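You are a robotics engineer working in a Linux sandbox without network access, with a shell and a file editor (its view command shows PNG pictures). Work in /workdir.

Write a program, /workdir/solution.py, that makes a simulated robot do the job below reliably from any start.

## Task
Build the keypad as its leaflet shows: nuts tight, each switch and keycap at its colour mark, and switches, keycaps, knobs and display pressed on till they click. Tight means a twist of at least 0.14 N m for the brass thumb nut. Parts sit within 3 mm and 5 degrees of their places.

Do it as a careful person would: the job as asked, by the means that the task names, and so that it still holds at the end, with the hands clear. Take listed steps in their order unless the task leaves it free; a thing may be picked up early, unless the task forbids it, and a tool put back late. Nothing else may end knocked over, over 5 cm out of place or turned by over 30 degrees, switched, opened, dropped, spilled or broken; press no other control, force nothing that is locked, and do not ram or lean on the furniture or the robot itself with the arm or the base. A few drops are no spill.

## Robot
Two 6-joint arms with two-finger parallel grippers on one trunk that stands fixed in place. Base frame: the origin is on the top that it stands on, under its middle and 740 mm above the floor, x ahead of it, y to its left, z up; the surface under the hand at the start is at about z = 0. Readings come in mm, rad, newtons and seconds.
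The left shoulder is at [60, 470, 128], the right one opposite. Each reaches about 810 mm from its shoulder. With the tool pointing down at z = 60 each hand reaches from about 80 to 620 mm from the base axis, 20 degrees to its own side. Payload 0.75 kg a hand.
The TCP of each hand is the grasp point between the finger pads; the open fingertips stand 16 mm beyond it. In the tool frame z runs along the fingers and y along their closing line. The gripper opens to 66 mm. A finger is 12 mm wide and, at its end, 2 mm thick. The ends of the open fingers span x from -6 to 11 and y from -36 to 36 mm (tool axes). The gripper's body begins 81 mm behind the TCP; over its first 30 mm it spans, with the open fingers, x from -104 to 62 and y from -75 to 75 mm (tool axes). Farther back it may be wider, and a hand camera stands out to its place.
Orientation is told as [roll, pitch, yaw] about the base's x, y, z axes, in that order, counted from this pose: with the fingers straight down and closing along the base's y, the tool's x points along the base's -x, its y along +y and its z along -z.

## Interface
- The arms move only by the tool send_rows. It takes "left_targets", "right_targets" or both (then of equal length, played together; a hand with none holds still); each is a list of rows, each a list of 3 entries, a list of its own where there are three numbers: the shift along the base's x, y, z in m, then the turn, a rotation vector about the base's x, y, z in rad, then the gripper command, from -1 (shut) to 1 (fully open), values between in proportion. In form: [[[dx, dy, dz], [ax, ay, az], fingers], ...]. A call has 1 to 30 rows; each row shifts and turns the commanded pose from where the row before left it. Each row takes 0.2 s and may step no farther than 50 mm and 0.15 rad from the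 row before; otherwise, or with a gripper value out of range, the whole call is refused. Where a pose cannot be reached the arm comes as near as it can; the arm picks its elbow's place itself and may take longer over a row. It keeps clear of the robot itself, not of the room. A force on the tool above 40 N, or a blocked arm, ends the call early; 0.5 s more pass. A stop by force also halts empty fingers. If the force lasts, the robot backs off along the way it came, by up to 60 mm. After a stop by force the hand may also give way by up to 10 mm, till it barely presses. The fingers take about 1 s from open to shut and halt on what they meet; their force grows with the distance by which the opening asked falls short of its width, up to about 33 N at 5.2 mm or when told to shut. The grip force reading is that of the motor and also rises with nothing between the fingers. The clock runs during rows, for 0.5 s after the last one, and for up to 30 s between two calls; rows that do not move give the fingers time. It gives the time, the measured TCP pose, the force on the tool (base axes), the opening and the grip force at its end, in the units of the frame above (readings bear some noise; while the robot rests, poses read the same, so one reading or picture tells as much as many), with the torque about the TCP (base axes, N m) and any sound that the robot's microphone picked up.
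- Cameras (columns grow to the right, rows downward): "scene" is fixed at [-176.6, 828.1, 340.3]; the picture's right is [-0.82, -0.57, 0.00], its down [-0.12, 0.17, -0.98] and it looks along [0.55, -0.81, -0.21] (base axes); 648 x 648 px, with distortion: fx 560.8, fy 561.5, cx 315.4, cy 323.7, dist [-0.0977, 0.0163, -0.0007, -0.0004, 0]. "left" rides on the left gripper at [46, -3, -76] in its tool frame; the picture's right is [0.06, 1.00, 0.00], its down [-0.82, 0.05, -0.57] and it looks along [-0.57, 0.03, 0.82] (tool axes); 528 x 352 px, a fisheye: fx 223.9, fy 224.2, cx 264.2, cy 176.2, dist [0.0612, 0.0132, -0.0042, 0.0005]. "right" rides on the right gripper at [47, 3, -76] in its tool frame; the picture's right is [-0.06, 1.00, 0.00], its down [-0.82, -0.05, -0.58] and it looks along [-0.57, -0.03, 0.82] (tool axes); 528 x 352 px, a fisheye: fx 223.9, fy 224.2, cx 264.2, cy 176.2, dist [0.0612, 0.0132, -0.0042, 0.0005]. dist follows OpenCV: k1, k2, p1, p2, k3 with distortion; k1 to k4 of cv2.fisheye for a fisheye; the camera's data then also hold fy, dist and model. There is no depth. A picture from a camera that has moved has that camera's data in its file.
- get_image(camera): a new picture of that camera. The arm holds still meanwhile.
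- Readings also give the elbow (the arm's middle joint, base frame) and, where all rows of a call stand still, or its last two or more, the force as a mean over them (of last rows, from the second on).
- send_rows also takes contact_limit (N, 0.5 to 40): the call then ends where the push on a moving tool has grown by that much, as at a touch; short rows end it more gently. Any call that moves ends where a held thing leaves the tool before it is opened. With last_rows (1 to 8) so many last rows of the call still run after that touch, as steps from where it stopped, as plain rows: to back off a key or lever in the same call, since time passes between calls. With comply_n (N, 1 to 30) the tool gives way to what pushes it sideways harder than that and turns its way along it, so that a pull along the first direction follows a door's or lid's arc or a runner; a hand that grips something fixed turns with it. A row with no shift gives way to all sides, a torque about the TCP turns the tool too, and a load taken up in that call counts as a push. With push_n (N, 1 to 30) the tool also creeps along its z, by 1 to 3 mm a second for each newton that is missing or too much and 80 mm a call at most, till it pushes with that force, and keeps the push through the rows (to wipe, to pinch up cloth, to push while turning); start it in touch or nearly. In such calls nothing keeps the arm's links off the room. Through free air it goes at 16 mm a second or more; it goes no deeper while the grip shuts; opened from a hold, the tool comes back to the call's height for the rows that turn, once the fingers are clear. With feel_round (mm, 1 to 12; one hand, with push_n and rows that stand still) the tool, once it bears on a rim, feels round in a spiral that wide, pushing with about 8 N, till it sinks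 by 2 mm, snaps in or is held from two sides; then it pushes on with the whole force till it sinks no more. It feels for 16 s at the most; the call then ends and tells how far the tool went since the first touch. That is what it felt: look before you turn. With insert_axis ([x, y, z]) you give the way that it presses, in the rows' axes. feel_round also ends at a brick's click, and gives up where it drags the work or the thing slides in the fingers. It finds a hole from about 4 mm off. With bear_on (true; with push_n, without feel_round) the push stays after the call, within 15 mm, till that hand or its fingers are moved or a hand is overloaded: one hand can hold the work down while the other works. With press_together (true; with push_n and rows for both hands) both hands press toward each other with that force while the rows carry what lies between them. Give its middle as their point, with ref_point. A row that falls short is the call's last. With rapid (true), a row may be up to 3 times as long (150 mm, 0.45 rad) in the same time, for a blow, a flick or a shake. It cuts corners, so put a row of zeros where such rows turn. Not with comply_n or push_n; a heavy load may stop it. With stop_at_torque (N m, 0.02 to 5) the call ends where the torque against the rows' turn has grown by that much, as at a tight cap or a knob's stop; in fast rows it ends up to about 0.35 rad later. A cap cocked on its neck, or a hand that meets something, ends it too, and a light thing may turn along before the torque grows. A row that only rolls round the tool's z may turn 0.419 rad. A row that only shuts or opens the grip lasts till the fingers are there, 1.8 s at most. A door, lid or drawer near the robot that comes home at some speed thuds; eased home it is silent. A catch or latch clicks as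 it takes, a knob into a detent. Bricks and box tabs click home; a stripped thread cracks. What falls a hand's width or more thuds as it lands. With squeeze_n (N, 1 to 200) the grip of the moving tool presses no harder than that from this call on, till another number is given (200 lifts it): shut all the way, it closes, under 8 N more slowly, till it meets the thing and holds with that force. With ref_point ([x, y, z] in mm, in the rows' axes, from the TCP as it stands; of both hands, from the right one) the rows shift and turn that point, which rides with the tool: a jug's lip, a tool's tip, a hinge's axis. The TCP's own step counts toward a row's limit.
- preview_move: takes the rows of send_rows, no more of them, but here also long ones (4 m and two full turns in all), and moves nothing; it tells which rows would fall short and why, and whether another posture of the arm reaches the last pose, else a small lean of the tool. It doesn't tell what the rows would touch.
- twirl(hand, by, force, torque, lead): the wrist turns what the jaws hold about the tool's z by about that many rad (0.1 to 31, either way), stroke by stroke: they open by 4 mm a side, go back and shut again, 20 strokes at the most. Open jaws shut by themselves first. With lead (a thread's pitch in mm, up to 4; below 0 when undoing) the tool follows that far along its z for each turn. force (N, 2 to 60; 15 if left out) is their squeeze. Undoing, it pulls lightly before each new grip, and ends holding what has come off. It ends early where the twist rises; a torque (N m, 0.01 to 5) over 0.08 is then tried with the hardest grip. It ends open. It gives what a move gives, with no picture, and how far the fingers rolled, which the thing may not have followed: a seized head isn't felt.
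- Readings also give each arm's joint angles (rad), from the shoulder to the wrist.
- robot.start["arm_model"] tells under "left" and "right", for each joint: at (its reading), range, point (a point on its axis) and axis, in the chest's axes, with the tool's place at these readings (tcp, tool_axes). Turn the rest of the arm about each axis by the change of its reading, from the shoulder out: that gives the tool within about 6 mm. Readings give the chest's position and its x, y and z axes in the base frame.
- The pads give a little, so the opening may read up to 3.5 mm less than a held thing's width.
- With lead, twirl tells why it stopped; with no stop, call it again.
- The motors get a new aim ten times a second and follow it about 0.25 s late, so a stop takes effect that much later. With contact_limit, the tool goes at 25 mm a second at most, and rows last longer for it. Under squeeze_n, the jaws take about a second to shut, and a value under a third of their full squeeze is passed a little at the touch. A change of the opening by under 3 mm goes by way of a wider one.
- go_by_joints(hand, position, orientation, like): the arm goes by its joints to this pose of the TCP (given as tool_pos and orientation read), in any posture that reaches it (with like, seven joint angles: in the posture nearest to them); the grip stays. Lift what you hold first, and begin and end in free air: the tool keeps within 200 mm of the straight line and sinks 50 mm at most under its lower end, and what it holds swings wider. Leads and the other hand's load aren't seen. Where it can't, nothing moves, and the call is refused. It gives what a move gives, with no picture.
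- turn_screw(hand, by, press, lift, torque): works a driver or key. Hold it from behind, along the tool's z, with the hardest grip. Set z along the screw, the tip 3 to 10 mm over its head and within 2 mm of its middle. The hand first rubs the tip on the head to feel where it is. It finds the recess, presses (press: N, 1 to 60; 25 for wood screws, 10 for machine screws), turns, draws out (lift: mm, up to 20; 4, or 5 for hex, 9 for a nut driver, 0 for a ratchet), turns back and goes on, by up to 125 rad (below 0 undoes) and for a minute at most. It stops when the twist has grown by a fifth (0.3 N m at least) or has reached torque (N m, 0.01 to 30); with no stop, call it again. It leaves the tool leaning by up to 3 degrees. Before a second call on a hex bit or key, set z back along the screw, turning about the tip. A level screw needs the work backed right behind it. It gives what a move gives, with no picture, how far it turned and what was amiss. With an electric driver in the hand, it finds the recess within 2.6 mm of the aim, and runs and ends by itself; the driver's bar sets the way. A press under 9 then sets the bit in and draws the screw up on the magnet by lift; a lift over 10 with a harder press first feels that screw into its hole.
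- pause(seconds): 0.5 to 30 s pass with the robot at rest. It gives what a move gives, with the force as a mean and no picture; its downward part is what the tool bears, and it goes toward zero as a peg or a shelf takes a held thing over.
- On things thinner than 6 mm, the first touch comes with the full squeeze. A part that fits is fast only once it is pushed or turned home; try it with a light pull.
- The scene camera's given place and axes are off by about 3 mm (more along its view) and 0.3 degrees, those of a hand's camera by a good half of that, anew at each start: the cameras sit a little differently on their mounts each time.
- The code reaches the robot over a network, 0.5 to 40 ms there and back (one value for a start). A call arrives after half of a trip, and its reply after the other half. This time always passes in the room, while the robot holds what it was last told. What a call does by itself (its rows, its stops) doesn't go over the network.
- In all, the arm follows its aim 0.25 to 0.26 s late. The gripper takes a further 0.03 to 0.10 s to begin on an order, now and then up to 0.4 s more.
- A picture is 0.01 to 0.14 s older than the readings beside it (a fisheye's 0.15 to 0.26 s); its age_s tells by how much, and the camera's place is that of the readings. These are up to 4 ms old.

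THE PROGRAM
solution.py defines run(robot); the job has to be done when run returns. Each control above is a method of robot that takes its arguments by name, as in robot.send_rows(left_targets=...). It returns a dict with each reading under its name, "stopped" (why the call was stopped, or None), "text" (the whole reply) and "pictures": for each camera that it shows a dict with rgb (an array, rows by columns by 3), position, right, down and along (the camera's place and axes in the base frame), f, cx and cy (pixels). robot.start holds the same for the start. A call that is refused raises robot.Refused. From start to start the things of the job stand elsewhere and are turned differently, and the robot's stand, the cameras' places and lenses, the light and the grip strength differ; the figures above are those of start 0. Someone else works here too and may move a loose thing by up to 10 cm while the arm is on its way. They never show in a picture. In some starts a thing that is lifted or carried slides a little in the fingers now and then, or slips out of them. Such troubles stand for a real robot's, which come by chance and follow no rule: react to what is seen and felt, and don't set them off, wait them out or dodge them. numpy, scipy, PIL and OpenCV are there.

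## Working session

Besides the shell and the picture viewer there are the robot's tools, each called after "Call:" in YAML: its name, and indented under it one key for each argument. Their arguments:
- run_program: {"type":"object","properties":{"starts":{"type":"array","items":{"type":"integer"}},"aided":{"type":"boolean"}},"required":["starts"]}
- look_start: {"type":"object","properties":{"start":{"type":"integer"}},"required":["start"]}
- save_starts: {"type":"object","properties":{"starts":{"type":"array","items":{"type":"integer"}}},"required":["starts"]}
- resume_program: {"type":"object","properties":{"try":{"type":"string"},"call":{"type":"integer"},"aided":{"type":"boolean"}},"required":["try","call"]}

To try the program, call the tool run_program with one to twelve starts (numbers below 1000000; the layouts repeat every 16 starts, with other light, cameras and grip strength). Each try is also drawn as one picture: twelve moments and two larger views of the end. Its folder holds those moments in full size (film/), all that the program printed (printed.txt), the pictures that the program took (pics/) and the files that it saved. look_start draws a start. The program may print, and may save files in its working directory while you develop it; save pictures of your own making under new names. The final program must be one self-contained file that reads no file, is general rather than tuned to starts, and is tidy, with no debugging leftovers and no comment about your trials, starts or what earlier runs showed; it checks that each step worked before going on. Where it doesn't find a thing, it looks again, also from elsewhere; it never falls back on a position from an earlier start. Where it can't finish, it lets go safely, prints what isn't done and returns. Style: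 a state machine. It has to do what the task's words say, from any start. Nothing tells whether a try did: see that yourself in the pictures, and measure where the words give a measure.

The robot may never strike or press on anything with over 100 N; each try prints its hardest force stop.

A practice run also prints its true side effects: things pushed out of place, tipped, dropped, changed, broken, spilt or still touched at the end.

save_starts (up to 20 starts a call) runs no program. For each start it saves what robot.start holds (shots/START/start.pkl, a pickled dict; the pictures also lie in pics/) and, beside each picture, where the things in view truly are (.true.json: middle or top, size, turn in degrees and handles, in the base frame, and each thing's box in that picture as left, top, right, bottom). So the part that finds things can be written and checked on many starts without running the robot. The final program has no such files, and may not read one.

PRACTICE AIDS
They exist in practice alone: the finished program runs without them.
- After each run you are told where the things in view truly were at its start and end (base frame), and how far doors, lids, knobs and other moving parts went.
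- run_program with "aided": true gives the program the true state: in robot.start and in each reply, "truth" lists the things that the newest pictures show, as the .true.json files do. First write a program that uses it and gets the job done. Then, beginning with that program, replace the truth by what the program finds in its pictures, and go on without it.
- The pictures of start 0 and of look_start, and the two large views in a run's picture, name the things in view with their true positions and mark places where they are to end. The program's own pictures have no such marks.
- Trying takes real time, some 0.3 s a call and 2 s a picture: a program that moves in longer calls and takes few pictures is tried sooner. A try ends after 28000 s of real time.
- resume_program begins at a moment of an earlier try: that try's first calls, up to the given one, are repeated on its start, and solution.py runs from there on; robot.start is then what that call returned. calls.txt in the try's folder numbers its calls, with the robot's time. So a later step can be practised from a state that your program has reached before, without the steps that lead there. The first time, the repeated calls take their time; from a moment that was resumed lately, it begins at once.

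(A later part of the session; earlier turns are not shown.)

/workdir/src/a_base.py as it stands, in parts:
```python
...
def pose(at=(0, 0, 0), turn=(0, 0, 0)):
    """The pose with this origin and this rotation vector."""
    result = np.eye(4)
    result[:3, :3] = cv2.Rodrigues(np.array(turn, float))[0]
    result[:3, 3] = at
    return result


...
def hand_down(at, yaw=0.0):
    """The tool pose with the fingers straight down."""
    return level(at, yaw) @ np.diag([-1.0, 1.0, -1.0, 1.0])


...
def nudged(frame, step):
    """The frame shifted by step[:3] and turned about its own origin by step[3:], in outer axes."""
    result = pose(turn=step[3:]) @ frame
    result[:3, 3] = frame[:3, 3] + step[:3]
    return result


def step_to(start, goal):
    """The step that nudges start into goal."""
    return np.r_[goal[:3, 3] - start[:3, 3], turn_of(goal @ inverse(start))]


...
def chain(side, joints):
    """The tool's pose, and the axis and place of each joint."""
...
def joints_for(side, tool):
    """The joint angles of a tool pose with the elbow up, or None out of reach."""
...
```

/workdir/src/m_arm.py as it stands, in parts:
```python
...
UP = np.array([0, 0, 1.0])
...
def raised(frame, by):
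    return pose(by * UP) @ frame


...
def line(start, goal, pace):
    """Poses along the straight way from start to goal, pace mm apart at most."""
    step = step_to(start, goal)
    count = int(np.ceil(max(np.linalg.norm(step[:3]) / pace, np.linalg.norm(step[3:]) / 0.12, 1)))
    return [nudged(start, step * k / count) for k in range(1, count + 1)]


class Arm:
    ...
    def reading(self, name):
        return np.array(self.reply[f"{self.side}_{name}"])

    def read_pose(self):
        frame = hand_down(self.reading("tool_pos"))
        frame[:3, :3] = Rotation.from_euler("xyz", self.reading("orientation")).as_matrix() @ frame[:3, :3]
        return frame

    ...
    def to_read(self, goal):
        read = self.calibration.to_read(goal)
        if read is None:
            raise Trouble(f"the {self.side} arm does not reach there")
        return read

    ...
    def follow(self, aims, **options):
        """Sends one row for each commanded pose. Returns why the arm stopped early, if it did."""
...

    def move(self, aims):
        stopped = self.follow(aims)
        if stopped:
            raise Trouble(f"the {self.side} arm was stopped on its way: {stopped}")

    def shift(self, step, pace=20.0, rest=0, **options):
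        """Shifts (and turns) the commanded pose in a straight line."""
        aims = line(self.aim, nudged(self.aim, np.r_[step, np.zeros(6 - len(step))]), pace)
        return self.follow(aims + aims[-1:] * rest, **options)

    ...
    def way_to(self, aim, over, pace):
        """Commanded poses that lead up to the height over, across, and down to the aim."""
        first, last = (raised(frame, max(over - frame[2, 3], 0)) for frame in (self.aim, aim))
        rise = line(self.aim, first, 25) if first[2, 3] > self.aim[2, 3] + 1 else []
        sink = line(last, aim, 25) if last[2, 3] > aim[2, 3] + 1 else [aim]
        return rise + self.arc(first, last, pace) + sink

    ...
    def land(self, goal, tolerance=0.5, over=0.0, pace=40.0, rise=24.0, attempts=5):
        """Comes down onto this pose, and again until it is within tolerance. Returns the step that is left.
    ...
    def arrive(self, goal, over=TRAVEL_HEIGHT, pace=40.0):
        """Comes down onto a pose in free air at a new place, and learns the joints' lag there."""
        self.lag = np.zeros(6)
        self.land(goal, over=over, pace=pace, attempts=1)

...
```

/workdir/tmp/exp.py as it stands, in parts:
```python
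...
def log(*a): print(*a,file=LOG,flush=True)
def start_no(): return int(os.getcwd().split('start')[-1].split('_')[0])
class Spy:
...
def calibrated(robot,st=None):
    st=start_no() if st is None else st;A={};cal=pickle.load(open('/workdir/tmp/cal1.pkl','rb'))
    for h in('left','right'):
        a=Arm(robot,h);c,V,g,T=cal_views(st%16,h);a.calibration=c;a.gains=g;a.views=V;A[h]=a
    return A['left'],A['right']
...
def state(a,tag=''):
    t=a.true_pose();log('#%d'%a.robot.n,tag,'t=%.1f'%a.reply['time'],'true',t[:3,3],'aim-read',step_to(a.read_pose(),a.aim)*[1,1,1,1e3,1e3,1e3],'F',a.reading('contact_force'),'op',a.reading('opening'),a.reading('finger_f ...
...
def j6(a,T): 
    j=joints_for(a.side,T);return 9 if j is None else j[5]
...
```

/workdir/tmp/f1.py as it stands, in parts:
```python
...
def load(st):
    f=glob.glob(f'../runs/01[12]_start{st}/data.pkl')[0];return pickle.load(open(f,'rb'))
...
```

```bash
cd /workdir; grep -E "^wall|leant" runs/019_start2/log.txt | cut -c1-200; sed -n '/^look/,$p' runs/019_start2/log.txt | sed -e "s/('keypad ca', //; s/'brass thu', //g" | tr -s ' ' | cut -c1-210 | grep -v "^ back" | awk '/tight/{n++; if(n>16 && n%2) next} {print}' | head -120
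```

```text
wall [ 1.57 -0.36  2.38 -0.01  1.12  1.57] -576.225826206121
wall [ 1.58 -0.38  2.39 -0.01  1.12  1.57] -580.8896800217735
wall [ 1.58 -0.4   2.4  -0.01  1.13  1.57] -586.7194446006193
wall [ 1.58 -0.42  2.42 -0.01  1.14  1.57] -592.0217379074509
wall [ 1.58 -0.43  2.43 -0.01  1.14  1.57] -596.1178428882525
wall [ 1.58 -0.45  2.45 -0.01  1.14  1.57] -601.4257410422379
wall [ 1.58 -0.47  2.46 -0.01  1.15  1.57] -606.5313606549526
wall [ 1.58 -0.5   2.47 -0.01  1.16  1.57] -612.6972569755869
wall [ 1.58 -0.51  2.48 -0.01  1.16  1.57] -617.1793771784716
wall [ 1.58 -0.53  2.5  -0.01  1.17  1.58] -622.9214905430734
  #12 send_rows {} | the right upper arm leant on something, up to 31 N
wall [ 1.58 -0.54  2.51 -0.01  1.18  1.58] -625.2778341167082
  #13 send_rows {} | the right upper arm leant on something, up to 32 N
look ('nut', 'brass', 0) [ 398.82 -168.54 8. ] [0. 0. 0.]
pre [ 398.87 -168.33 7.98] [0. 0. 0.]
#165 shut t=255.2 true [ 399.82 -168.21 26.47] aim-read [ 0.22 2.85 0.94 -1.2 0.34 -2.02] F [-0.6 -1.2 2.9] op 18.8 33.0 
held [ 0.99 0.12 -1.01] [-0.6 1.26 0.01] in tool [-0.09 0.01 19.5 ] [ 179.57 -1.19 -145.54]
case [289.05 -16.15 10.75] [ -0.11 0.05 -29.45] 0.8614457831325302
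#172 hover t=269.3 true [215.77 7.83 55.91] aim-read [ -1.5 3.25 2.93 11.2 -18.99 -6.37] F [1.3 1.2 0.5] op 17.9 32.7 
case [288.34 -15.75 11.9 ] [ -0.1 0.07 -29.18] 0.12738853503184713 part [-1.43 -0.21 2.34] [-0.04 0.04 -0.15]
#174 hover2 t=271.8 true [214.98 8.43 57.11] aim-read [ -1.62 2.95 2.45 10.93 -20.41 -1.35] F [0.5 0.8 1.4] op 17.9 32.8 
 down #175 j6 -1.386 aim6 -1.368 at [ 0.21 -0.65 3.39] F [0.4 1.3 1.2] T [0.01 0.03 0.04] op 17.9 32.7
 down #176 j6 -1.386 aim6 -1.368 at [-0.06 -0.61 1.88] F [0.1 1. 1.2] T [-0.01 0.01 0.06] op 17.9 32.9
 down #177 j6 -1.386 aim6 -1.368 at [ 0.46 -1.18 -0.14] F [ 0.5 -0.5 0.9] T [-0.03 0.02 0.04] op 17.9 32.1
 down #178 j6 -1.386 aim6 -1.368 at [ 0.29 -1.28 -1.34] F [ 0.4 -0.4 2.2] T [-0.03 0.02 0.02] op 17.9 32.8
 truth [[291.0, -20.0, 20.0], -28.0, 0, [8.0, 32.0]), ([218.0, 10.0, 39.0], -135.0, 1, [32.0, 45.0]), ([392.0, -222.0, 15.0], -88.0, 0, [8.0, 21.0])]
 rolled #181 j6 2.491 aim6 2.500 at [-5.32 1.81 -5.3 ] F [ 0.2 -3.5 0.6] T [-0.08 -0.03 0.08] op 18.4 8.7
 truth [[291.0, -20.0, 20.0], -28.0, 0, [8.0, 32.0]), ([234.0, 29.0, 31.0], -41.0, 90, [19.0, 44.0]), ([392.0, -222.0, 15.0], -88.0, 0, [8.0, 21.0])]
 rolled #186 j6 2.498 aim6 2.500 at [-0.01 4.91 -7.28] F [-2.5 -5.9 0.4] T [ 0.01 -0.03 0.01] op 4.3 7.4
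 truth [[291.0, -18.0, 20.0], -29.0, 0, [8.0, 32.0]), ([235.0, 30.0, 31.0], -41.0, 90, [19.0, 44.0]), ([392.0, -222.0, 15.0], -88.0, 0, [8.0, 21.0])]
 rolled #191 j6 2.490 aim6 2.500 at [ 0.41 3.59 -7.2 ] F [-0.7 -3.4 -0.5] T [ 0.04 -0.03 0.04] op 4.3 6.9
 truth [[291.0, -18.0, 20.0], -29.0, 0, [8.0, 32.0]), ([235.0, 31.0, 31.0], -42.0, 90, [19.0, 44.0]), ([392.0, -222.0, 15.0], -88.0, 0, [8.0, 21.0])]
 #196 send_rows {'stop_at_torque': 0.08} | stopped in row 8 (right hand): the held thing left the tool; the commanded pose is now the measured one
 rolled #196 j6 -0.030 aim6 -0.030 at [ 0.35 6.18 -7.73] F [ 0. -1. -0.7] T [0. 0.01 0.01] op 0.0 25.5
 truth [[292.0, -17.0, 20.0], -30.0, 0, [8.0, 32.0]), ([236.0, 33.0, 31.0], -43.0, 90, [19.0, 44.0]), ([392.0, -222.0, 15.0], -88.0, 0, [8.0, 21.0])]
 free #200 j6 -1.017 aim6 -1.000 at [ 3.34 -0.84 -2.05] F [-0.5 -1.6 0.5] T [-0.06 -0.01 -0.05] op 28.3 0.0
 free+ #201 j6 -0.929 aim6 -0.900 at [ 3.52 -2.01 -2.27] F [-0.3 -0.5 0.7] T [-0.04 0.07 0.04] op 28.3 0.1
 shut #203 j6 -0.929 aim6 -0.900 at [ 3.42 -2.53 -2.48] F [-1.1 0.2 0.1] T [-0.03 -0.03 0.02] op 0.0 25.8
 tight #204 j6 -0.897 aim6 -0.870 at [ 3.93 -1.65 -2.47] F [-0.4 -2.5 0.2] T [-0.01 0.03 0.05] op 0.0 25.3
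 tight #205 j6 -0.868 aim6 -0.840 at [ 3.87 -1.79 -2.47] F [-0.8 -2.8 0.8] T [0.02 0. 0.04] op 0.0 25.5
 tight #206 j6 -0.838 aim6 -0.810 at [ 3.99 -2.61 -2.48] F [-0.7 -0.2 0.1] T [-0.06 0.03 0.05] op 0.0 25.6
 tight #207 j6 -0.806 aim6 -0.780 at [ 2.63 -2.85 -2.58] F [0.4 1.9 0.4] T [-0.04 0. 0.04] op 0.0 25.0
 truth [[292.0, -17.0, 20.0], -30.0, 0, [8.0, 32.0]), ([236.0, 33.0, 31.0], -43.0, 90, [19.0, 44.0]), ([392.0, -222.0, 15.0], -88.0, 0, [8.0, 21.0])]
 tight #209 j6 -0.776 aim6 -0.750 at [ 2.57 -3.15 -2.78] F [1. 1.5 0.7] T [-0.06 0.03 0.01] op 0.0 25.4
 tight #210 j6 -0.747 aim6 -0.720 at [ 2.46 -3.21 -2.78] F [-0.7 0.7 2.7] T [-0.06 0.03 0.02] op 0.0 25.7
 tight #211 j6 -0.717 aim6 -0.690 at [ 2.43 -3.38 -2.79] F [-0.5 0.5 0.9] T [-0.05 0. 0.06] op 0.0 25.9
 tight #212 j6 -0.684 aim6 -0.660 at [ 2.26 -3.35 -2.79] F [0. 1.1 0. ] T [-0.01 0.02 0.04] op 0.0 25.4
 truth [[292.0, -17.0, 20.0], -30.0, 0, [8.0, 32.0]), ([236.0, 33.0, 31.0], -43.0, 90, [19.0, 44.0]), ([392.0, -222.0, 15.0], -88.0, 0, [8.0, 21.0])]
 tight #214 j6 -0.653 aim6 -0.630 at [ 1.94 -3.42 -2.89] F [0.4 0.8 2.5] T [-0.08 0.04 -0.01] op 0.0 25.5
 tight #215 j6 -0.624 aim6 -0.600 at [ 1.87 -3.46 -2.89] F [-0.3 1.3 2.4] T [-0.03 0.03 0.04] op 0.0 26.0
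 tight #216 j6 -0.592 aim6 -0.570 at [ 1.86 -3.48 -3.09] F [1.7 1.7 3.5] T [-0.06 0.04 0.04] op 0.0 25.7
 tight #217 j6 -0.566 aim6 -0.540 at [ 1.86 -3.51 -3.2 ] F [0.6 2.5 2.7] T [-0.07 0.03 0.05] op 0.0 25.9
 truth [[292.0, -17.0, 20.0], -30.0, 1, [7.0, 33.0]), ([236.0, 33.0, 31.0], -41.0, 89, [19.0, 44.0]), ([392.0, -222.0, 15.0], -88.0, 0, [8.0, 21.0])]
 tight #219 j6 -0.532 aim6 -0.510 at [ 1.74 -3.57 -3.2 ] F [0.5 2.4 2.1] T [-0.01 0.01 0.02] op 0.0 26.4
 tight #220 j6 -0.506 aim6 -0.480 at [ 1.6 -3.52 -3.2 ] F [1.4 0.3 1.5] T [-0.02 0.02 0.06] op 0.0 26.1
 tight #221 j6 -0.471 aim6 -0.450 at [ 1.5 -3.61 -3.2 ] F [1.1 2.6 2.3] T [-0.11 0.06 0. ] op 0.0 26.2
 tight #222 j6 -0.445 aim6 -0.420 at [ 1.51 -3.61 -3.3 ] F [0.7 2.4 2.8] T [-0.07 0.07 0.04] op 0.0 26.1
 truth [[291.0, -17.0, 20.0], -30.0, 1, [7.0, 33.0]), ([236.0, 33.0, 31.0], -40.0, 89, [19.0, 44.0]), ([392.0, -222.0, 15.0], -88.0, 0, [8.0, 21.0])]
 truth [[292.0, -17.0, 20.0], -30.0, 0, [8.0, 32.0]), ([236.0, 33.0, 31.0], -43.0, 90, [19.0, 44.0]), ([392.0, -222.0, 15.0], -88.0, 0, [8.0, 21.0])]
look ('nut', 'brass', 0) [ 385.88 -222.19 8. ] [0. 0. 0.]
pre [ 385.83 -222.01 8.13] [0. 0. 0.]
#235 shut t=360.5 true [ 386.22 -222.42 27.93] aim-read [-1.3 -0.57 -7.69 -3.5 10.59 -7.08] F [-0.5 -0.3 3.8] op 18.5 32.7 
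held [ 0.99 -0.16 -0.91] [-0.56 1.41 0.01] in tool [-0.74 0.01 20.7 ] [ 179.92 -1.4 -145.73]
case [286.93 -17.44 9.12] [ -0.14 0.1 -29.9 ] 0.8784530386740331
#244 hover t=377.7 true [345.53 -67. 55.75] aim-read [-3.68 -1.41 -6.82 21.84 11.88 -4.09] F [0.2 1.2 0.6] op 18.5 33.0 
case [286.98 -16.68 9.95] [ -0.16 0.18 -29.83] 0.7790055248618785 part [0.84 0.21 3.19] [ 0.13 -0.1 0.03]
#249 hover2 t=387.1 true [345.74 -66.9 56.06] aim-read [-2.75 0.11 -3.63 27.94 11.88 -4.23] F [0.5 1.1 1.1] op 18.5 33.2 
 down #250 j6 1.463 aim6 1.453 at [0.59 0.83 3.1 ] F [0.6 0.8 0.6] T [0. 0. 0.05] op 18.5 32.4
 down #251 j6 1.464 aim6 1.453 at [0.42 1.58 1.98] F [1.8 0.9 0.6] T [-0.07 0.06 0.03] op 18.5 33.2
 down #252 j6 1.462 aim6 1.452 at [ 0.43 1.6 -0.02] F [0.9 0. 3.1] T [-0.09 0.01 0.05] op 18.5 32.8
 down #253 j6 1.462 aim6 1.452 at [ 0.48 2.18 -0.54] F [ 0.9 -0.3 2.5] T [0.01 0.01 0.04] op 18.5 33.3
 truth [[289.0, -19.0, 20.0], -31.0, 0, [8.0, 32.0]), ([236.0, 32.0, 31.0], -45.0, 90, [19.0, 44.0]), ([352.0, -66.0, 38.0], -155.0, 3, [30.0, 45.0])]
 rolled #256 j6 2.495 aim6 2.500 at [ 4.75 -1.57 -3.1 ] F [ 1.7 -4.1 1.1] T [-0.01 -0.12 0.03] op 19.1 14.3
 truth [[289.0, -19.0, 20.0], -31.0, 0, [8.0, 32.0]), ([236.0, 32.0, 31.0], -45.0, 90, [18.0, 43.0]), ([360.0, -42.0, 31.0], 139.0, 90, [18.0, 44.0])]
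 #261 send_rows {'stop_at_torque': 0.15} | stopped in row 5 (right hand): the held thing left the tool; the commanded pose is now the measured one
 rolled #261 j6 -1.124 aim6 -1.124 at [ 3.54 -0.42 -7.56] F [1. 1.2 0.2] T [ 0.07 -0.12 0. ] op 0.0 0.1
 truth [[290.0, -17.0, 20.0], -30.0, 0, [8.0, 32.0]), ([236.0, 33.0, 31.0], -44.0, 90, [19.0, 44.0]), ([360.0, -39.0, 31.0], 140.0, 90, [18.0, 45.0])]
 free #265 j6 -1.049 aim6 -1.000 at [ 1.69 0.7 -7.92] F [2.9 1.8 0.6] T [-0.09 0.01 0.06] op 28.1 0.1
 free+ #266 j6 -0.938 aim6 -0.900 at [-0.34 -0.21 -8.11] F [ 0.4 0.3 -0.6] T [0.05 0. 0.07] op 28.1 0.1
 shut #268 j6 -0.937 aim6 -0.900 at [-3.19 -0.07 -7.92] F [ 0.8 -0.5 0.3] T [ 0.09 -0.01 0.01] op 4.3 33.0
 tight #270 j6 -0.879 aim6 -0.840 at [-3. 0.01 -7.93] F [ 0.5 -1. -0.2] T [ 0.01 -0.09 0.11] op 4.3 33.1
 tight #272 j6 -0.817 aim6 -0.780 at [-2.93 0.05 -7.93] F [-1.8 -1.3 -0.9] T [ 0.13 -0.05 0.07] op 4.3 33.1
 truth [[291.0, -17.0, 20.0], -30.0, 0, [8.0, 32.0]), ([235.0, 34.0, 31.0], -45.0, 90, [19.0, 43.0]), ([359.0, -38.0, 31.0], 140.0, 90, [17.0, 45.0])]
 tight #275 j6 -0.758 aim6 -0.720 at [-2.81 -0.05 -7.93] F [-0.5 -2. -0.4] T [ 0.12 -0.03 0.07] op 4.0 32.6
 tight #277 j6 -0.695 aim6 -0.660 at [-2.81 0.05 -7.93] F [-0.3 -0.6 0.5] T [ 0.07 -0.01 0.06] op 4.0 33.0
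 truth [[291.0, -17.0, 20.0], -30.0, 0, [8.0, 32.0]), ([235.0, 34.0, 31.0], -45.0, 90, [19.0, 44.0]), ([359.0, -38.0, 31.0], 140.0, 90, [17.0, 45.0])]
 tight #280 j6 -0.637 aim6 -0.600 at [-2.81 -0.64 -7.92] F [-0.4 -2.3 -0.2] T [ 0.1 -0.07 0.1 ] op 4.0 33.0
 tight #282 j6 -0.576 aim6 -0.540 at [-2.78 -0.52 -7.92] F [0.1 0. 3.1] T [-0.15 0.02 0.01] op 4.0 32.8
 truth [[290.0, -18.0, 20.0], -31.0, 0, [8.0, 32.0]), ([235.0, 34.0, 31.0], -45.0, 90, [19.0, 44.0]), ([359.0, -39.0, 31.0], 140.0, 90, [18.0, 45.0])]
 tight #285 j6 -0.517 aim6 -0.480 at [-2.76 -1.11 -7.81] F [-1.2 -2.8 1. ] T [-0.1 -0.02 0.07] op 4.0 32.5
 tight #287 j6 -0.447 aim6 -0.420 at [-2.57 -0.97 -7.82] F [-2.2 -2.4 0.4] T [ 0.05 -0.02 0. ] op 4.0 32.7
 truth [[290.0, -18.0, 20.0], -31.0, 0, [8.0, 32.0]), ([235.0, 34.0, 31.0], -45.0, 90, [19.0, 44.0]), ([359.0, -39.0, 31.0], 140.0, 90, [18.0, 45.0])]
 tight #290 j6 -0.396 aim6 -0.360 at [-2.6 -0.85 -7.81] F [-1.2 -3. -0.1] T [ 0.04 -0.16 0.05] op 4.0 32.8
 tight #292 j6 -0.334 aim6 -0.300 at [-2.52 -0.73 -7.82] F [ 1.5 -0.8 1.1] T [-0.1 -0.02 0.09] op 4.0 33.5
 truth [[290.0, -18.0, 20.0], -31.0, 0, [8.0, 32.0]), ([235.0, 34.0, 31.0], -45.0, 90, [19.0, 44.0]), ([359.0, -39.0, 31.0], 140.0, 90, [18.0, 45.0])]
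 tight #295 j6 -0.270 aim6 -0.240 at [-2.34 -0.67 -7.82] F [-0.5 -1. 0.3] T [0.04 0.03 0.07] op 3.9 33.1
 tight #297 j6 -0.213 aim6 -0.180 at [-2.33 -1.35 -7.9 ] F [ 0.9 -0.9 3.1] T [-0.12 0.03 0.09] op 4.0 33.2
 truth [[290.0, -18.0, 20.0], -31.0, 0, [8.0, 32.0]), ([235.0, 34.0, 31.0], -45.0, 90, [19.0, 44.0]), ([358.0, -40.0, 31.0], 140.0, 90, [18.0, 45.0])]
 tight #300 j6 -0.148 aim6 -0.120 at [-2.21 -1.2 -7.9 ] F [-0.5 -2.2 1.2] T [-0.07 -0.03 0.09] op 4.0 33.2
 tight #302 j6 -0.098 aim6 -0.060 at [-2.17 -1.28 -7.8 ] F [ 0.6 -1.8 0.5] T [ 0.03 -0.05 0.08] op 4.0 32.6
 truth [[290.0, -18.0, 20.0], -31.0, 0, [8.0, 32.0]), ([235.0, 34.0, 31.0], -45.0, 90, [19.0, 43.0]), ([358.0, -40.0, 31.0], 140.0, 90, [17.0, 45.0])]
 tight #305 j6 -0.028 aim6 -0.000 at [-2.02 -1.15 -7.91] F [-0.8 -0.9 1.9] T [-0.02 0.06 0.07] op 4.0 32.6
 tight #307 j6 0.031 aim6 0.060 at [-1.83 -1.04 -7.89] F [-0.6 -0.6 3.7] T [-0.14 0.05 0.05] op 4.0 33.4
 truth [[290.0, -18.0, 20.0], -31.0, 0, [8.0, 32.0]), ([235.0, 34.0, 31.0], -45.0, 90, [19.0, 44.0]), ([358.0, -40.0, 31.0], 140.0, 90, [18.0, 45.0])]
 tight #310 j6 0.097 aim6 0.120 at [-1.66 -1. -7.9 ] F [ 0.3 -0.6 1.7] T [-0.01 0.1 0.03] op 4.2 33.1
 tight #312 j6 0.151 aim6 0.180 at [-1.49 -1.95 -8.08] F [-0.4 -0.6 1.5] T [-0.08 -0.01 0.1 ] op 4.2 32.4
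 truth [[290.0, -18.0, 20.0], -31.0, 0, [8.0, 32.0]), ([235.0, 34.0, 31.0], -45.0, 90, [19.0, 43.0]), ([358.0, -40.0, 31.0], 139.0, 90, [17.0, 45.0])]
 tight #315 j6 0.206 aim6 0.240 at [-1.31 -1.84 -8.08] F [-0.6 -1.6 1.5] T [-0.08 0. 0.09] op 4.2 33.4
 tight #317 j6 0.276 aim6 0.300 at [-1.1 -1.82 -8.08] F [-0.7 -2.4 0.1] T [ 0.06 -0.02 0.12] op 3.8 33.1
 truth [[290.0, -18.0, 20.0], -31.0, 0, [8.0, 32.0]), ([235.0, 34.0, 31.0], -45.0, 90, [19.0, 43.0]), ([358.0, -40.0, 31.0], 139.0, 90, [17.0, 45.0])]
 truth [[290.0, -18.0, 20.0], -31.0, 0, [8.0, 32.0]), ([235.0, 34.0, 31.0], -45.0, 90, [19.0, 44.0]), ([358.0, -40.0, 31.0], 139.0, 90, [18.0, 45.0])]
```

```bash
cd /workdir
cat > tmp/t19.py <<'E'
exec(open('/workdir/tmp/dev.py').read())
D=pickle.load(open('/workdir/runs/019_start2/D.pkl','rb'))
X=[];Y=[]
for tag,aim,read,F,T,q in D:
    qa,qr=joints_for('right',aim),joints_for('right',read);tool,ax,pl=chain('right',qr)
    J=np.vstack([np.cross(ax,tool[:3,3]-pl).T/1000,ax.T]);tau=-J.T@np.r_[F,T]
    X.append(qa-qr);Y.append(tau)
X,Y=np.array(X),np.array(Y)
for i in range(len(D)): 
    if i<32: print(D[i][0],X[i]*1e3,Y[i],D[i][2][:3,3])
for j in range(6):
    A=np.c_[X[:,j],np.arange(len(X))<len(X)//2,np.ones(len(X))];c=np.linalg.lstsq(A,Y[:,j],rcond=None)[0];print(j,c,np.std(A@c-Y[:,j]))
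E
python3 tmp/t19.py
```

```text
z [ -2.24   2.47   0.28  16.04  -9.29 -10.22] [ 0.13  0.71  0.31  0.02 -0.1   0.01] [195.2 -24.5  25. ]
z [ -2.5    0.59   1.68  16.46  -9.77 -10.8 ] [0.33 0.43 0.54 0.11 0.21 0.01] [195.2 -24.3  21.5]
z [-1.92  2.78 -2.95 15.47 -4.46 -9.84] [-0.16  1.37  0.97 -0.09  0.1   0.01] [195.2 -24.6  18.3]
z [ -1.92   7.62  -0.01  15.54 -12.23  -9.97] [ 0.29  3.51  1.51  0.06 -0.41  0.04] [195.2 -24.6  18.3]
z [ -2.12  12.61   2.67  15.62 -19.91 -10.32] [ 0.3   5.01  1.92  0.09 -0.75  0.06] [195.1 -24.6  18.3]
z [ -2.12  17.58   5.41  15.69 -27.61 -10.45] [ 0.11  7.34  2.49 -0.05 -1.36  0.02] [195.1 -24.6  18.3]
0 [ -8.34  20.13   0.87  15.9  -25.55 -16.75] [ 0.16  6.36  0.68 -0.01 -2.16  0.05] [195.1 -24.6  18.3]
0 [ -2.12  17.58   5.41  15.69 -27.61 -10.45] [ 0.13  7.02  2.05 -0.04 -1.5   0.05] [195.1 -24.6  18.3]
0 [  3.14  16.85   7.05  18.12 -25.8   -6.36] [ 0.55  6.8   2.44  0.2  -1.17  0.14] [195.1 -24.6  18.4]
0 [ -3.1   19.19   2.52  18.34 -23.53 -12.69] [ 0.3   6.35  1.99  0.06 -1.23  0.07] [195.1 -24.6  18.3]
1 [ -0.97  24.68  -7.21  17.38 -23.73 -10.04] [ 0.59  6.21  0.22  0.19 -2.4   0.1 ] [195.1 -24.5  18.3]
1 [ -2.8   16.65   7.05  17.51 -29.94 -12.02] [-0.55  6.72  2.4  -0.26 -1.17  0.06] [195.1 -24.6  18.3]
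1 [ -5.07  15.63   9.14  18.24 -19.28 -14.64] [ 0.65  6.81  3.02  0.14 -0.69  0.02] [195.  -24.7  18.4]
1 [ -3.16  23.87  -5.46  18.11 -12.95 -12.57] [ 0.05  5.86  1.96 -0.03 -0.96  0.03] [195.  -24.7  18.4]
3 [ -4.48  20.41   1.82  22.99 -24.95 -18.92] [ 0.22  6.48  2.2   0.09 -1.15  0.08] [195.  -25.   18.5]
3 [ -2.15  23.44  -4.7   15.93 -13.89 -12.51] [-0.    5.76  1.43 -0.12 -1.3   0.01] [195.1 -24.7  18.4]
3 [ -3.31  23.61  -5.86  17.32 -10.42 -11.94] [-0.35  5.67  1.31 -0.23 -1.39  0.06] [195.  -24.3  18.3]
3 [ -3.28  16.55   7.23  18.63 -29.71 -13.03] [-0.17  7.11  2.55 -0.08 -1.21  0.06] [195.1 -24.5  18.3]
4 [ -3.29  21.38  -1.12  22.12 -17.68 -19.03] [ 0.06  5.82  1.54  0.06 -1.25 -0.02] [195.6 -24.7  18.3]
4 [ -1.24  19.59   1.8   13.29 -22.51 -12.37] [-0.21  7.15  2.89 -0.19 -0.93  0.01] [195.1 -24.6  18.3]
4 [ -3.07  17.2    7.52  11.77 -30.3  -10.9 ] [-0.29  7.33  2.49 -0.15 -1.35  0.08] [194.2 -24.1  18.7]
4 [ -6.28  21.65  -1.16  24.24 -17.71 -22.71] [ 0.05  5.57  1.07  0.05 -1.49  0.09] [194.7 -24.3  18.5]
5 [ -5.37  21.88  -1.58  21.27 -15.63 -23.35] [-0.08  6.58  1.5  -0.16 -1.58 -0.04] [194.7 -24.   18.5]
5 [ -5.44  21.06  -0.09  21.78 -18.73 -15.66] [ 0.04  6.18  1.36  0.01 -1.54  0.12] [194.7 -24.2  18.5]
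5 [ -4.62  20.44   1.05  19.88 -21.32 -13.92] [ 0.18  5.71  0.88  0.08 -1.71  0.14] [194.7 -24.4  18.5]
5 [ -5.04  19.59   2.54  20.68 -22.46 -26.75] [-0.22  6.4   1.43 -0.17 -1.57 -0.02] [194.7 -24.2  18.5]
z [ 0.87  1.9  -6.13  9.64  1.06 -1.48] [-0.46  2.89  1.6  -0.16  0.06  0.04] [427.3 -55.5  25.4]
z [ 0.87  4.94 -1.9   9.66 -6.2  -1.56] [ 0.14  3.84  1.03  0.07 -0.95  0.02] [427.3 -55.5  25.3]
z [  0.46   9.65  -0.53  10.52 -10.21  -2.24] [ 0.51  6.37  3.13  0.14 -0.34  0.05] [427.3 -55.4  25.3]
z [  0.28  15.7   -1.66  10.67 -12.3   -2.49] [ 0.66  7.44  3.46  0.2  -0.58  0.06] [427.2 -55.4  25.3]
z [  0.51  20.94  -1.27  10.05 -15.78  -2.15] [ 0.6   8.25  3.47  0.14 -0.98  0.06] [427.2 -55.4  25.3]
z [  0.48  26.84  -2.11  10.16 -18.01  -1.24] [ 0.15  8.62  3.36 -0.01 -1.28  0.07] [427.2 -55.4  25.3]
0 [10.47 -0.1   0.21] 0.31115083307243835
1 [178.09  -1.07   3.65] 1.1078606101881312
2 [102.06  -1.5    3.03] 0.5986070704122075
3 [12.98 -0.12 -0.12] 0.11442356613738996
4 [29.26  0.69 -1.27] 0.6387893197599954
5 [4.5  0.03 0.08] 0.038834022114800096
```

```bash
cd /workdir; cat >> tmp/exp.py <<'E'
def roll(R,by,step=.41,rest=0,down=0,**o):
    n=int(np.ceil(abs(by)/step));A=[raised(R.aim@pose(turn=(0,0,by*k/n)),-down*k/n) for k in range(1,n+1)]
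    return R.follow(A+A[-1:]*rest,**o)
E
cat > solution.py <<'E'
exec(open('/workdir/tmp/exp.py').read())
def run(robot):
    robot=Spy(robot);L,R=calibrated(robot)
    log(robot.preview_move(right_targets=[[[0,0,0],[0,0,0],1]])['text'][:600]);log(R.reply['text'][:300] if 'text' in R.reply else R.reply.keys())
    def jj(tag): 
        qr=joints_for('right',R.read_pose());log(tag,'q',qr*1e3-q0*[1,1,1,1,1,0]*1e3,'pos',R.read_pose()[:3,3]-p0,'T',R.reading('torque'),R.reading('contact_force'))
    def sweep(tag):
        nonlocal q0,p0
        q0=joints_for('right',R.read_pose());p0=R.read_pose()[:3,3];log(tag,'aim-read',step_to(R.read_pose(),R.aim)*[1,1,1,1e3,1e3,1e3])
        for to in (-2.5,-1.25,0,1.25,2.5,0,-2.5,2.5): roll(R,to-j6(R,R.aim),rest=2);jj(tag)
    q0=p0=None
    G=hand_down((290,-30,70),1.)
    R.arrive(G);R.land(G);sweep('a')
    r=R.to_read(G);eul=Rotation.from_matrix(r[:3,:3]@np.diag([-1,1,-1.])).as_euler('xyz')
    R.reply=robot.go_by_joints(hand='right',position=r[:3,3].tolist(),orientation=eul.tolist());R.aim=r;state(R,'gbj');log(R.reply['text'][-300:])
    R.arrive(G);R.land(G);sweep('b')
    s=R.shift((0,0,-30),10,contact_limit=.5);log('stop?',s)
    if not s: R.gap=0;s=R.shift((0,0,-60),5,contact_limit=5);log('stop?',s)
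    R.arrive(G);R.land(G);sweep('c')
E
```

```text
(no output)
```

Call:
run_program:
  starts: [5]

```text
start 5: the program ran to its end; ended at 95 s after 40 calls; force stops 0; side effects: none; picture: runs/020_start5/film.png
truly, at the start (base frame, mm): keypad case middle [231.0, -15.0, 20.0], turned 152.0 degrees; keypad circuit board middle [198.0, 290.0, 29.0], turned -90.0 degrees; damper frame middle [279.0, 290.0, 22.0], turned -90.0 degrees; switch plate middle [342.0, 290.0, 21.0], turned -90.0 degrees; brass thumb nut middle [360.0, -168.0, 15.0], turned -109.0 degrees; brass thumb nut middle [411.0, -218.0, 15.0], turned -177.0 degrees; red key switch middle [203.0, -296.0, 15.0], turned -90.0 degrees; brown key switch middle [203.0, -155.0, 15.0], turned -90.0 degrees; blue key switch middle [221.0, -399.0, 15.0], turned 47.0 degrees; white key switch middle [180.0, -265.0, 15.0], turned 8.0 degrees; green key switch middle [195.0, -350.0, 15.0], turned 177.0 degrees; yellow key switch middle [238.0, -185.0, 15.0], turned -106.0 degrees; red keycap middle [298.0, -181.0, 13.0], turned 71.0 degrees; brown keycap middle [257.0, -347.0, 13.0], turned -90.0 degrees; blue keycap middle [257.0, -250.0, 13.0], turned -90.0 degrees; white keycap middle [285.0, -430.0, 9.0], turned -57.0 degrees
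truly, at the end (base frame, mm): keypad case middle [231.0, -15.0, 20.0], turned 152.0 degrees; keypad circuit board middle [198.0, 290.0, 29.0], turned -90.0 degrees; damper frame middle [279.0, 290.0, 22.0], turned -90.0 degrees; switch plate middle [342.0, 290.0, 21.0], turned -90.0 degrees; brass thumb nut middle [360.0, -168.0, 15.0], turned -109.0 degrees; brass thumb nut middle [411.0, -218.0, 15.0], turned -177.0 degrees; red key switch middle [203.0, -296.0, 15.0], turned -90.0 degrees; brown key switch middle [203.0, -155.0, 15.0], turned -90.0 degrees; blue key switch middle [221.0, -399.0, 15.0], turned 47.0 degrees; white key switch middle [180.0, -265.0, 15.0], turned 8.0 degrees; green key switch middle [195.0, -350.0, 15.0], turned 177.0 degrees; yellow key switch middle [238.0, -185.0, 15.0], turned -106.0 degrees; red keycap middle [298.0, -181.0, 13.0], turned 71.0 degrees; brown keycap middle [257.0, -347.0, 13.0], turned -90.0 degrees; blue keycap middle [257.0, -250.0, 13.0], turned -90.0 degrees; white keycap middle [285.0, -430.0, 9.0], turned -57.0 degrees
```

```bash
cd /workdir; cat runs/020_start5/log.txt | tr -s ' ' | cut -c1-400
```

```text
 #1 preview_move {} | every row is in reach
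every row is in reach
time: 0.0
left_tool_pos: [395.4, 471.3, 246.1]
left_orientation: [0.0, 0.019, -0.001]
left_contact_force: [0.1, -0.5, 0.6]
left_torque: [0.01, -0.04, -0.02]
left_opening: 65.8
left_finger_force: 0.0
left_joint angles: [-0.003, -0.066, 0.0, 1.588, 0.0, 1.641, -0.005]
left_elbow: [102.6, 468.7, 433.2]
a aim-read [-2.2 2.06 0.12 -3.67 2.71 -3.59]
a q [ 0.39 20.01 -20.29 15.25 40.46 -2508.14] pos [-4.4 -1.8 -4.1] T [ 0.05 -0.06 -0.02] [-1.9 -4.3 0.2]
a q [ 0.28 20.6 -11.69 17.43 15.58 -1268.39] pos [-3.6 0.6 -7. ] T [ 0.04 -0.02 0.09] [ 1.1 0.4 -1.5]
a q [ 0.51 20.88 -1.3 -2.59 1.87 -5.14] pos [ -0.4 -1.3 -10. ] T [0.02 0.03 0.04] [ 2.3 3.7 -0.5]
a q [ 6.64 20.59 -3.15 -15.33 18.41 1251.82] pos [-2.1 -3.4 -9.1] T [-0.03 0.01 0.08] [ 1. -0.8 -1.3]
a q [ 6.8 21.22 -19.96 -9.15 40.04 2495.52] pos [-3. -2.5 -4.6] T [ 0.02 -0.02 0.06] [-2.3 -3.4 -0.1]
a q [ 6.17 20.67 -0.23 -2.35 2.45 4.44] pos [ -3.1 -0.3 -10.2] T [-0.02 0.05 -0.04] [ 1.7 3.9 -0.2]
a q [ 1.73 21.98 -20.17 15.05 41.33 -2502.81] pos [-5.1 -1.8 -5.1] T [-0.02 -0.02 -0.04] [-1.4 -2.4 -0.4]
a q [ 6.13 22.24 -24.08 -8.74 45.91 2494.55] pos [-2.8 -2.7 -3.9] T [ 0.01 -0.06 0.08] [-1. -4.4 -0.3]
#15 gbj t=35.9 true [287.05 -30.77 58.92] aim-read [ 2.96 0.7 11.02 22.23 -6.25 0.09] F [1.3 3.2 1. ] op 65.8 0.1 
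ce: [1.3, 3.2, 1.0]
right_torque: [0.01, -0.05, -0.05]
right_opening: 65.8
right_finger_force: 0.1
right_joint angles: [1.094, 0.586, 0.0, 1.285, -0.051, 1.3, 0.054]
right_elbow: [160.6, -278.4, 346.3]
chest position: [0.1, -0.1, 128.1]
chest axes: [[1.0, 0.0, 0.0], [0.0, 1.0, 0.0], [0.0, 0.0, 1.0]]
b aim-read [-1.75 2.31 3.96 11.74 -7.11 -0.14]
b q [ 1.64 2.29 8.94 -2.59 -7.75 -2492.15] pos [-0.8 -0.8 -3.7] T [-0.04 0.01 -0.05] [-0.5 0.3 0.3]
b q [ 1.89 2.94 9.29 -4.64 -6.85 -1252.72] pos [-0.7 -1.2 -4.1] T [ 0.07 -0.04 0.03] [ 0.4 -0.7 0.7]
b q [ 2.01 2.81 10.17 -3.57 -8.49 -6.95] pos [-0.9 -1. -4.3] T [-0.04 0.03 0.05] [-0.6 -0.4 0.6]
b q [ 2.37 3.14 10.27 -2.66 -6.69 1246.89] pos [-1.4 -1.2 -4.5] T [-0.03 -0.03 0.07] [ 0.1 -1. 0.2]
b q [ 2.76 4.02 9.4 -1.11 -6.14 2489.81] pos [-1.8 -0.9 -4.7] T [ 0.02 -0.02 0.04] [-0.3 -0.8 0.2]
b q [ 2.2 3.62 10.79 -1.31 -7.14 9.6 ] pos [-1.6 -1.2 -4.9] T [-0.02 -0.01 -0.04] [ 0.5 -0.3 0.8]
b q [ 3.35 5.18 9.48 -2.61 -11.05 -2489.28] pos [-1.4 -0.1 -5.3] T [ 0.05 -0.03 -0.05] [0. 1.6 0.1]
b q [ 4.05 4.95 11.04 -4.24 -4.63 2492.91] pos [-2.2 -1.6 -5.6] T [-0.06 0.02 0.04] [0.1 0.3 1.3]
 #28 send_rows {'contact_limit': 0.5} | stopped in row 2 (right hand): the force on the tool changed by as much as was asked; the commanded pose now lies on the row's line, as far along as the tool got
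stop? stopped in row 2 (right hand): the force on the tool changed by as much as was asked; the commanded pose now lies on the row's line, as far along as the tool got
c aim-read [ -3.17 -1.75 -6.74 29.01 -38.97 3.77]
c q [ 20.83 -3.35 52.19 -58.42 -69.95 -2464.93] pos [ 0.2 -0.5 -12.5] T [-0.01 0.02 -0.03] [ 2.6 3.7 -0.6]
c q [ 21.52 -2.93 21. -46.23 -8.57 -1235. ] pos [-3.3 -2.4 -4. ] T [-0.01 0.01 0.04] [-0.7 -2.5 0.5]
c q [ 11.51 3.69 8.58 -8.99 1.01 -15.93] pos [-4.8 -0.6 -4.2] T [-0.05 0.01 0.04] [-1.6 -1.2 0.7]
c q [ 3.56 4.17 36.73 13.98 -50.41 1224.38] pos [ -4.4 1.4 -12.7] T [-0.07 -0.02 0.03] [ 3.1 4.5 -1. ]
c q [ 5.79 -18.18 76.88 -18.53 -99.19 2496.56] pos [ -0.3 -1.2 -12.7] T [-0.01 0.01 0.07] [ 2.5 3.8 -0.5]
c q [ 4.27 1.34 11.4 -2.48 0.29 -2.89] pos [-3. -2.2 -3.9] T [ 0.04 -0.01 -0.06] [-1.2 -4.3 -0.1]
c q [ 20.16 -1.02 47.58 -55.72 -64.36 -2464. ] pos [ 0.1 -0.4 -12.4] T [-0.08 0.02 -0.04] [ 2.6 4.1 -1.1]
c q [ 5.8 -16.29 72.16 -18.89 -94.17 2496.4 ] pos [ -0.1 -1. -12.3] T [0.03 0.04 0.01] [ 2.5 2.9 -0.9]
```

```bash
cd /workdir
python3 - <<'E'
s=open('/workdir/src/m_arm.py').read()
s=s.replace('''    def move(self, aims):''','''    def take_command(self):
        """Makes the commanded pose a known one again; the hand has to be in free air."""
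        aim = raised(self.read_pose(), 10)
        orientation = Rotation.from_matrix((aim @ hand_down((0, 0, 0)))[:3, :3]).as_euler("xyz")
        self.reply = self.robot.go_by_joints(hand=self.side, position=aim[:3, 3].tolist(),
                                             orientation=orientation.tolist(),
                                             like=self.reading("joint angles").tolist())
        self.aim = aim

    def move(self, aims):''')
open('/workdir/src/m_arm.py','w').write(s)
s=open('/workdir/tmp/exp.py').read()
s=s.replace("a.views=V;A[h]=a","a.views=V;A[h]=a;a.take_command()")
open('/workdir/tmp/exp.py','w').write(s)
E
cat > solution.py <<'E'
exec(open('/workdir/tmp/exp.py').read())
def run(robot):
    robot=Spy(robot);L,R=calibrated(robot);st=start_no();D=[]
    for reach in ((420,490,550) if st==5 else (200,300,520)):
        u=np.array([.45,.893,0]);A=hand_down(SHOULDERS['right']*(1,1,0)+u*reach+(0,0,85),1.5);tg=np.cross(UP,u)
        def rec(tag):
            e=step_to(R.aim,R.read_pose());p=R.read_pose()[:3,3]-A[:3,3];D.append((reach,tag,p@u,p@tg,e[2],*(1e3*(joints_for('right',R.read_pose())-joints_for('right',R.aim)))));pickle.dump(D,open('D.pkl','wb'))
        def down(aim,pace=4):
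            above=nudged(aim,np.r_[24*UP,.05*u+.03*UP]);R.move(R.way_to(above,0,40)+[above]+line(above,raised(aim,12),7)+line(raised(aim,12),aim,pace)+[aim])
        for i in range(4): down(A);rec('land')
        for t in (1,4): R.reply=robot.pause(seconds=t);rec('pause%d'%t)
        for d in (3,6,9): down(raised(A,-d));rec('low%d'%d)
        for step,pace in ((2,2),(3,3),(4,4),(6,6),(9,3)):
            down(A);rec('land');R.reply=robot.pause(seconds=1)
            for i in range(int(9/step+.5)): R.shift(-step*UP,pace+.01,rest=1);rec('step%d/%d'%(step,pace))
E
```

```text
(no output)
```

Call:
run_program:
  starts: [5,10]

```text
start 5: the program ran to its end; ended at 167 s after 98 calls; force stops 0; side effects: none; picture: runs/021_start5/film.png
truly, at the start (base frame, mm): keypad case middle [231.0, -15.0, 20.0], turned 152.0 degrees; keypad circuit board middle [198.0, 290.0, 29.0], turned -90.0 degrees; damper frame middle [279.0, 290.0, 22.0], turned -90.0 degrees; switch plate middle [342.0, 290.0, 21.0], turned -90.0 degrees; brass thumb nut middle [360.0, -168.0, 15.0], turned -109.0 degrees; brass thumb nut middle [411.0, -218.0, 15.0], turned -177.0 degrees; red key switch middle [203.0, -296.0, 15.0], turned -90.0 degrees; brown key switch middle [203.0, -155.0, 15.0], turned -90.0 degrees; blue key switch middle [221.0, -399.0, 15.0], turned 47.0 degrees; white key switch middle [180.0, -265.0, 15.0], turned 8.0 degrees; green key switch middle [195.0, -350.0, 15.0], turned 177.0 degrees; yellow key switch middle [238.0, -185.0, 15.0], turned -106.0 degrees; red keycap middle [298.0, -181.0, 13.0], turned 71.0 degrees; brown keycap middle [257.0, -347.0, 13.0], turned -90.0 degrees; blue keycap middle [257.0, -250.0, 13.0], turned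 -90.0 degrees; white keycap middle [285.0, -430.0, 9.0], turned -57.0 degrees
truly, at the end (base frame, mm): keypad case middle [231.0, -15.0, 20.0], turned 152.0 degrees; keypad circuit board middle [198.0, 290.0, 29.0], turned -90.0 degrees; damper frame middle [279.0, 290.0, 22.0], turned -90.0 degrees; switch plate middle [342.0, 290.0, 21.0], turned -90.0 degrees; brass thumb nut middle [360.0, -168.0, 15.0], turned -109.0 degrees; brass thumb nut middle [411.0, -218.0, 15.0], turned -177.0 degrees; red key switch middle [203.0, -296.0, 15.0], turned -90.0 degrees; brown key switch middle [203.0, -155.0, 15.0], turned -90.0 degrees; blue key switch middle [221.0, -399.0, 15.0], turned 47.0 degrees; white key switch middle [180.0, -265.0, 15.0], turned 8.0 degrees; green key switch middle [195.0, -350.0, 15.0], turned 177.0 degrees; yellow key switch middle [238.0, -185.0, 15.0], turned -106.0 degrees; red keycap middle [298.0, -181.0, 13.0], turned 71.0 degrees; brown keycap middle [257.0, -347.0, 13.0], turned -90.0 degrees; blue keycap middle [257.0, -250.0, 13.0], turned -90.0 degrees; white keycap middle [285.0, -430.0, 9.0], turned -57.0 degrees

start 10: the program ran to its end; ended at 171 s after 98 calls; force stops 0; side effects: none; picture: runs/021_start10/film.png
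truly, at the start (base frame, mm): keypad case middle [287.0, 45.0, 20.0], turned -8.0 degrees; keypad circuit board middle [241.0, 290.0, 29.0], turned -90.0 degrees; damper frame middle [322.0, 290.0, 22.0], turned -90.0 degrees; switch plate middle [385.0, 289.0, 21.0], turned -90.0 degrees; brass thumb nut middle [367.0, -105.0, 15.0], turned 89.0 degrees; brass thumb nut middle [419.0, -201.0, 15.0], turned 9.0 degrees; red key switch middle [242.0, -296.0, 15.0], turned -90.0 degrees; brown key switch middle [223.0, -135.0, 15.0], turned 22.0 degrees; blue key switch middle [218.0, -374.0, 15.0], turned 115.0 degrees; white key switch middle [242.0, -249.0, 15.0], turned -90.0 degrees; green key switch middle [242.0, -343.0, 15.0], turned -90.0 degrees; yellow key switch middle [243.0, -202.0, 15.0], turned -90.0 degrees; red keycap middle [329.0, -196.0, 13.0], turned -38.0 degrees; brown keycap middle [282.0, -348.0, 13.0], turned 91.0 degrees; blue keycap middle [315.0, -237.0, 13.0], turned 91.0 degrees; white keycap middle [309.0, -384.0, 13.0], turned 18.0 degrees
truly, at the end (base frame, mm): keypad case middle [287.0, 45.0, 20.0], turned -8.0 degrees; keypad circuit board middle [241.0, 290.0, 29.0], turned -90.0 degrees; damper frame middle [322.0, 290.0, 22.0], turned -90.0 degrees; switch plate middle [385.0, 289.0, 21.0], turned -90.0 degrees; brass thumb nut middle [367.0, -105.0, 15.0], turned 89.0 degrees; brass thumb nut middle [419.0, -201.0, 15.0], turned 9.0 degrees; red key switch middle [242.0, -296.0, 15.0], turned -90.0 degrees; brown key switch middle [273.0, -188.0, 15.0], turned 17.0 degrees; blue key switch middle [218.0, -374.0, 15.0], turned 115.0 degrees; white key switch middle [242.0, -249.0, 15.0], turned -90.0 degrees; green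 key switch middle [242.0, -343.0, 15.0], turned -90.0 degrees; yellow key switch middle [243.0, -202.0, 15.0], turned -90.0 degrees; red keycap middle [329.0, -196.0, 13.0], turned -38.0 degrees; brown keycap middle [282.0, -348.0, 13.0], turned 91.0 degrees; blue keycap middle [315.0, -237.0, 13.0], turned 91.0 degrees; white keycap middle [309.0, -384.0, 13.0], turned 18.0 degrees
```

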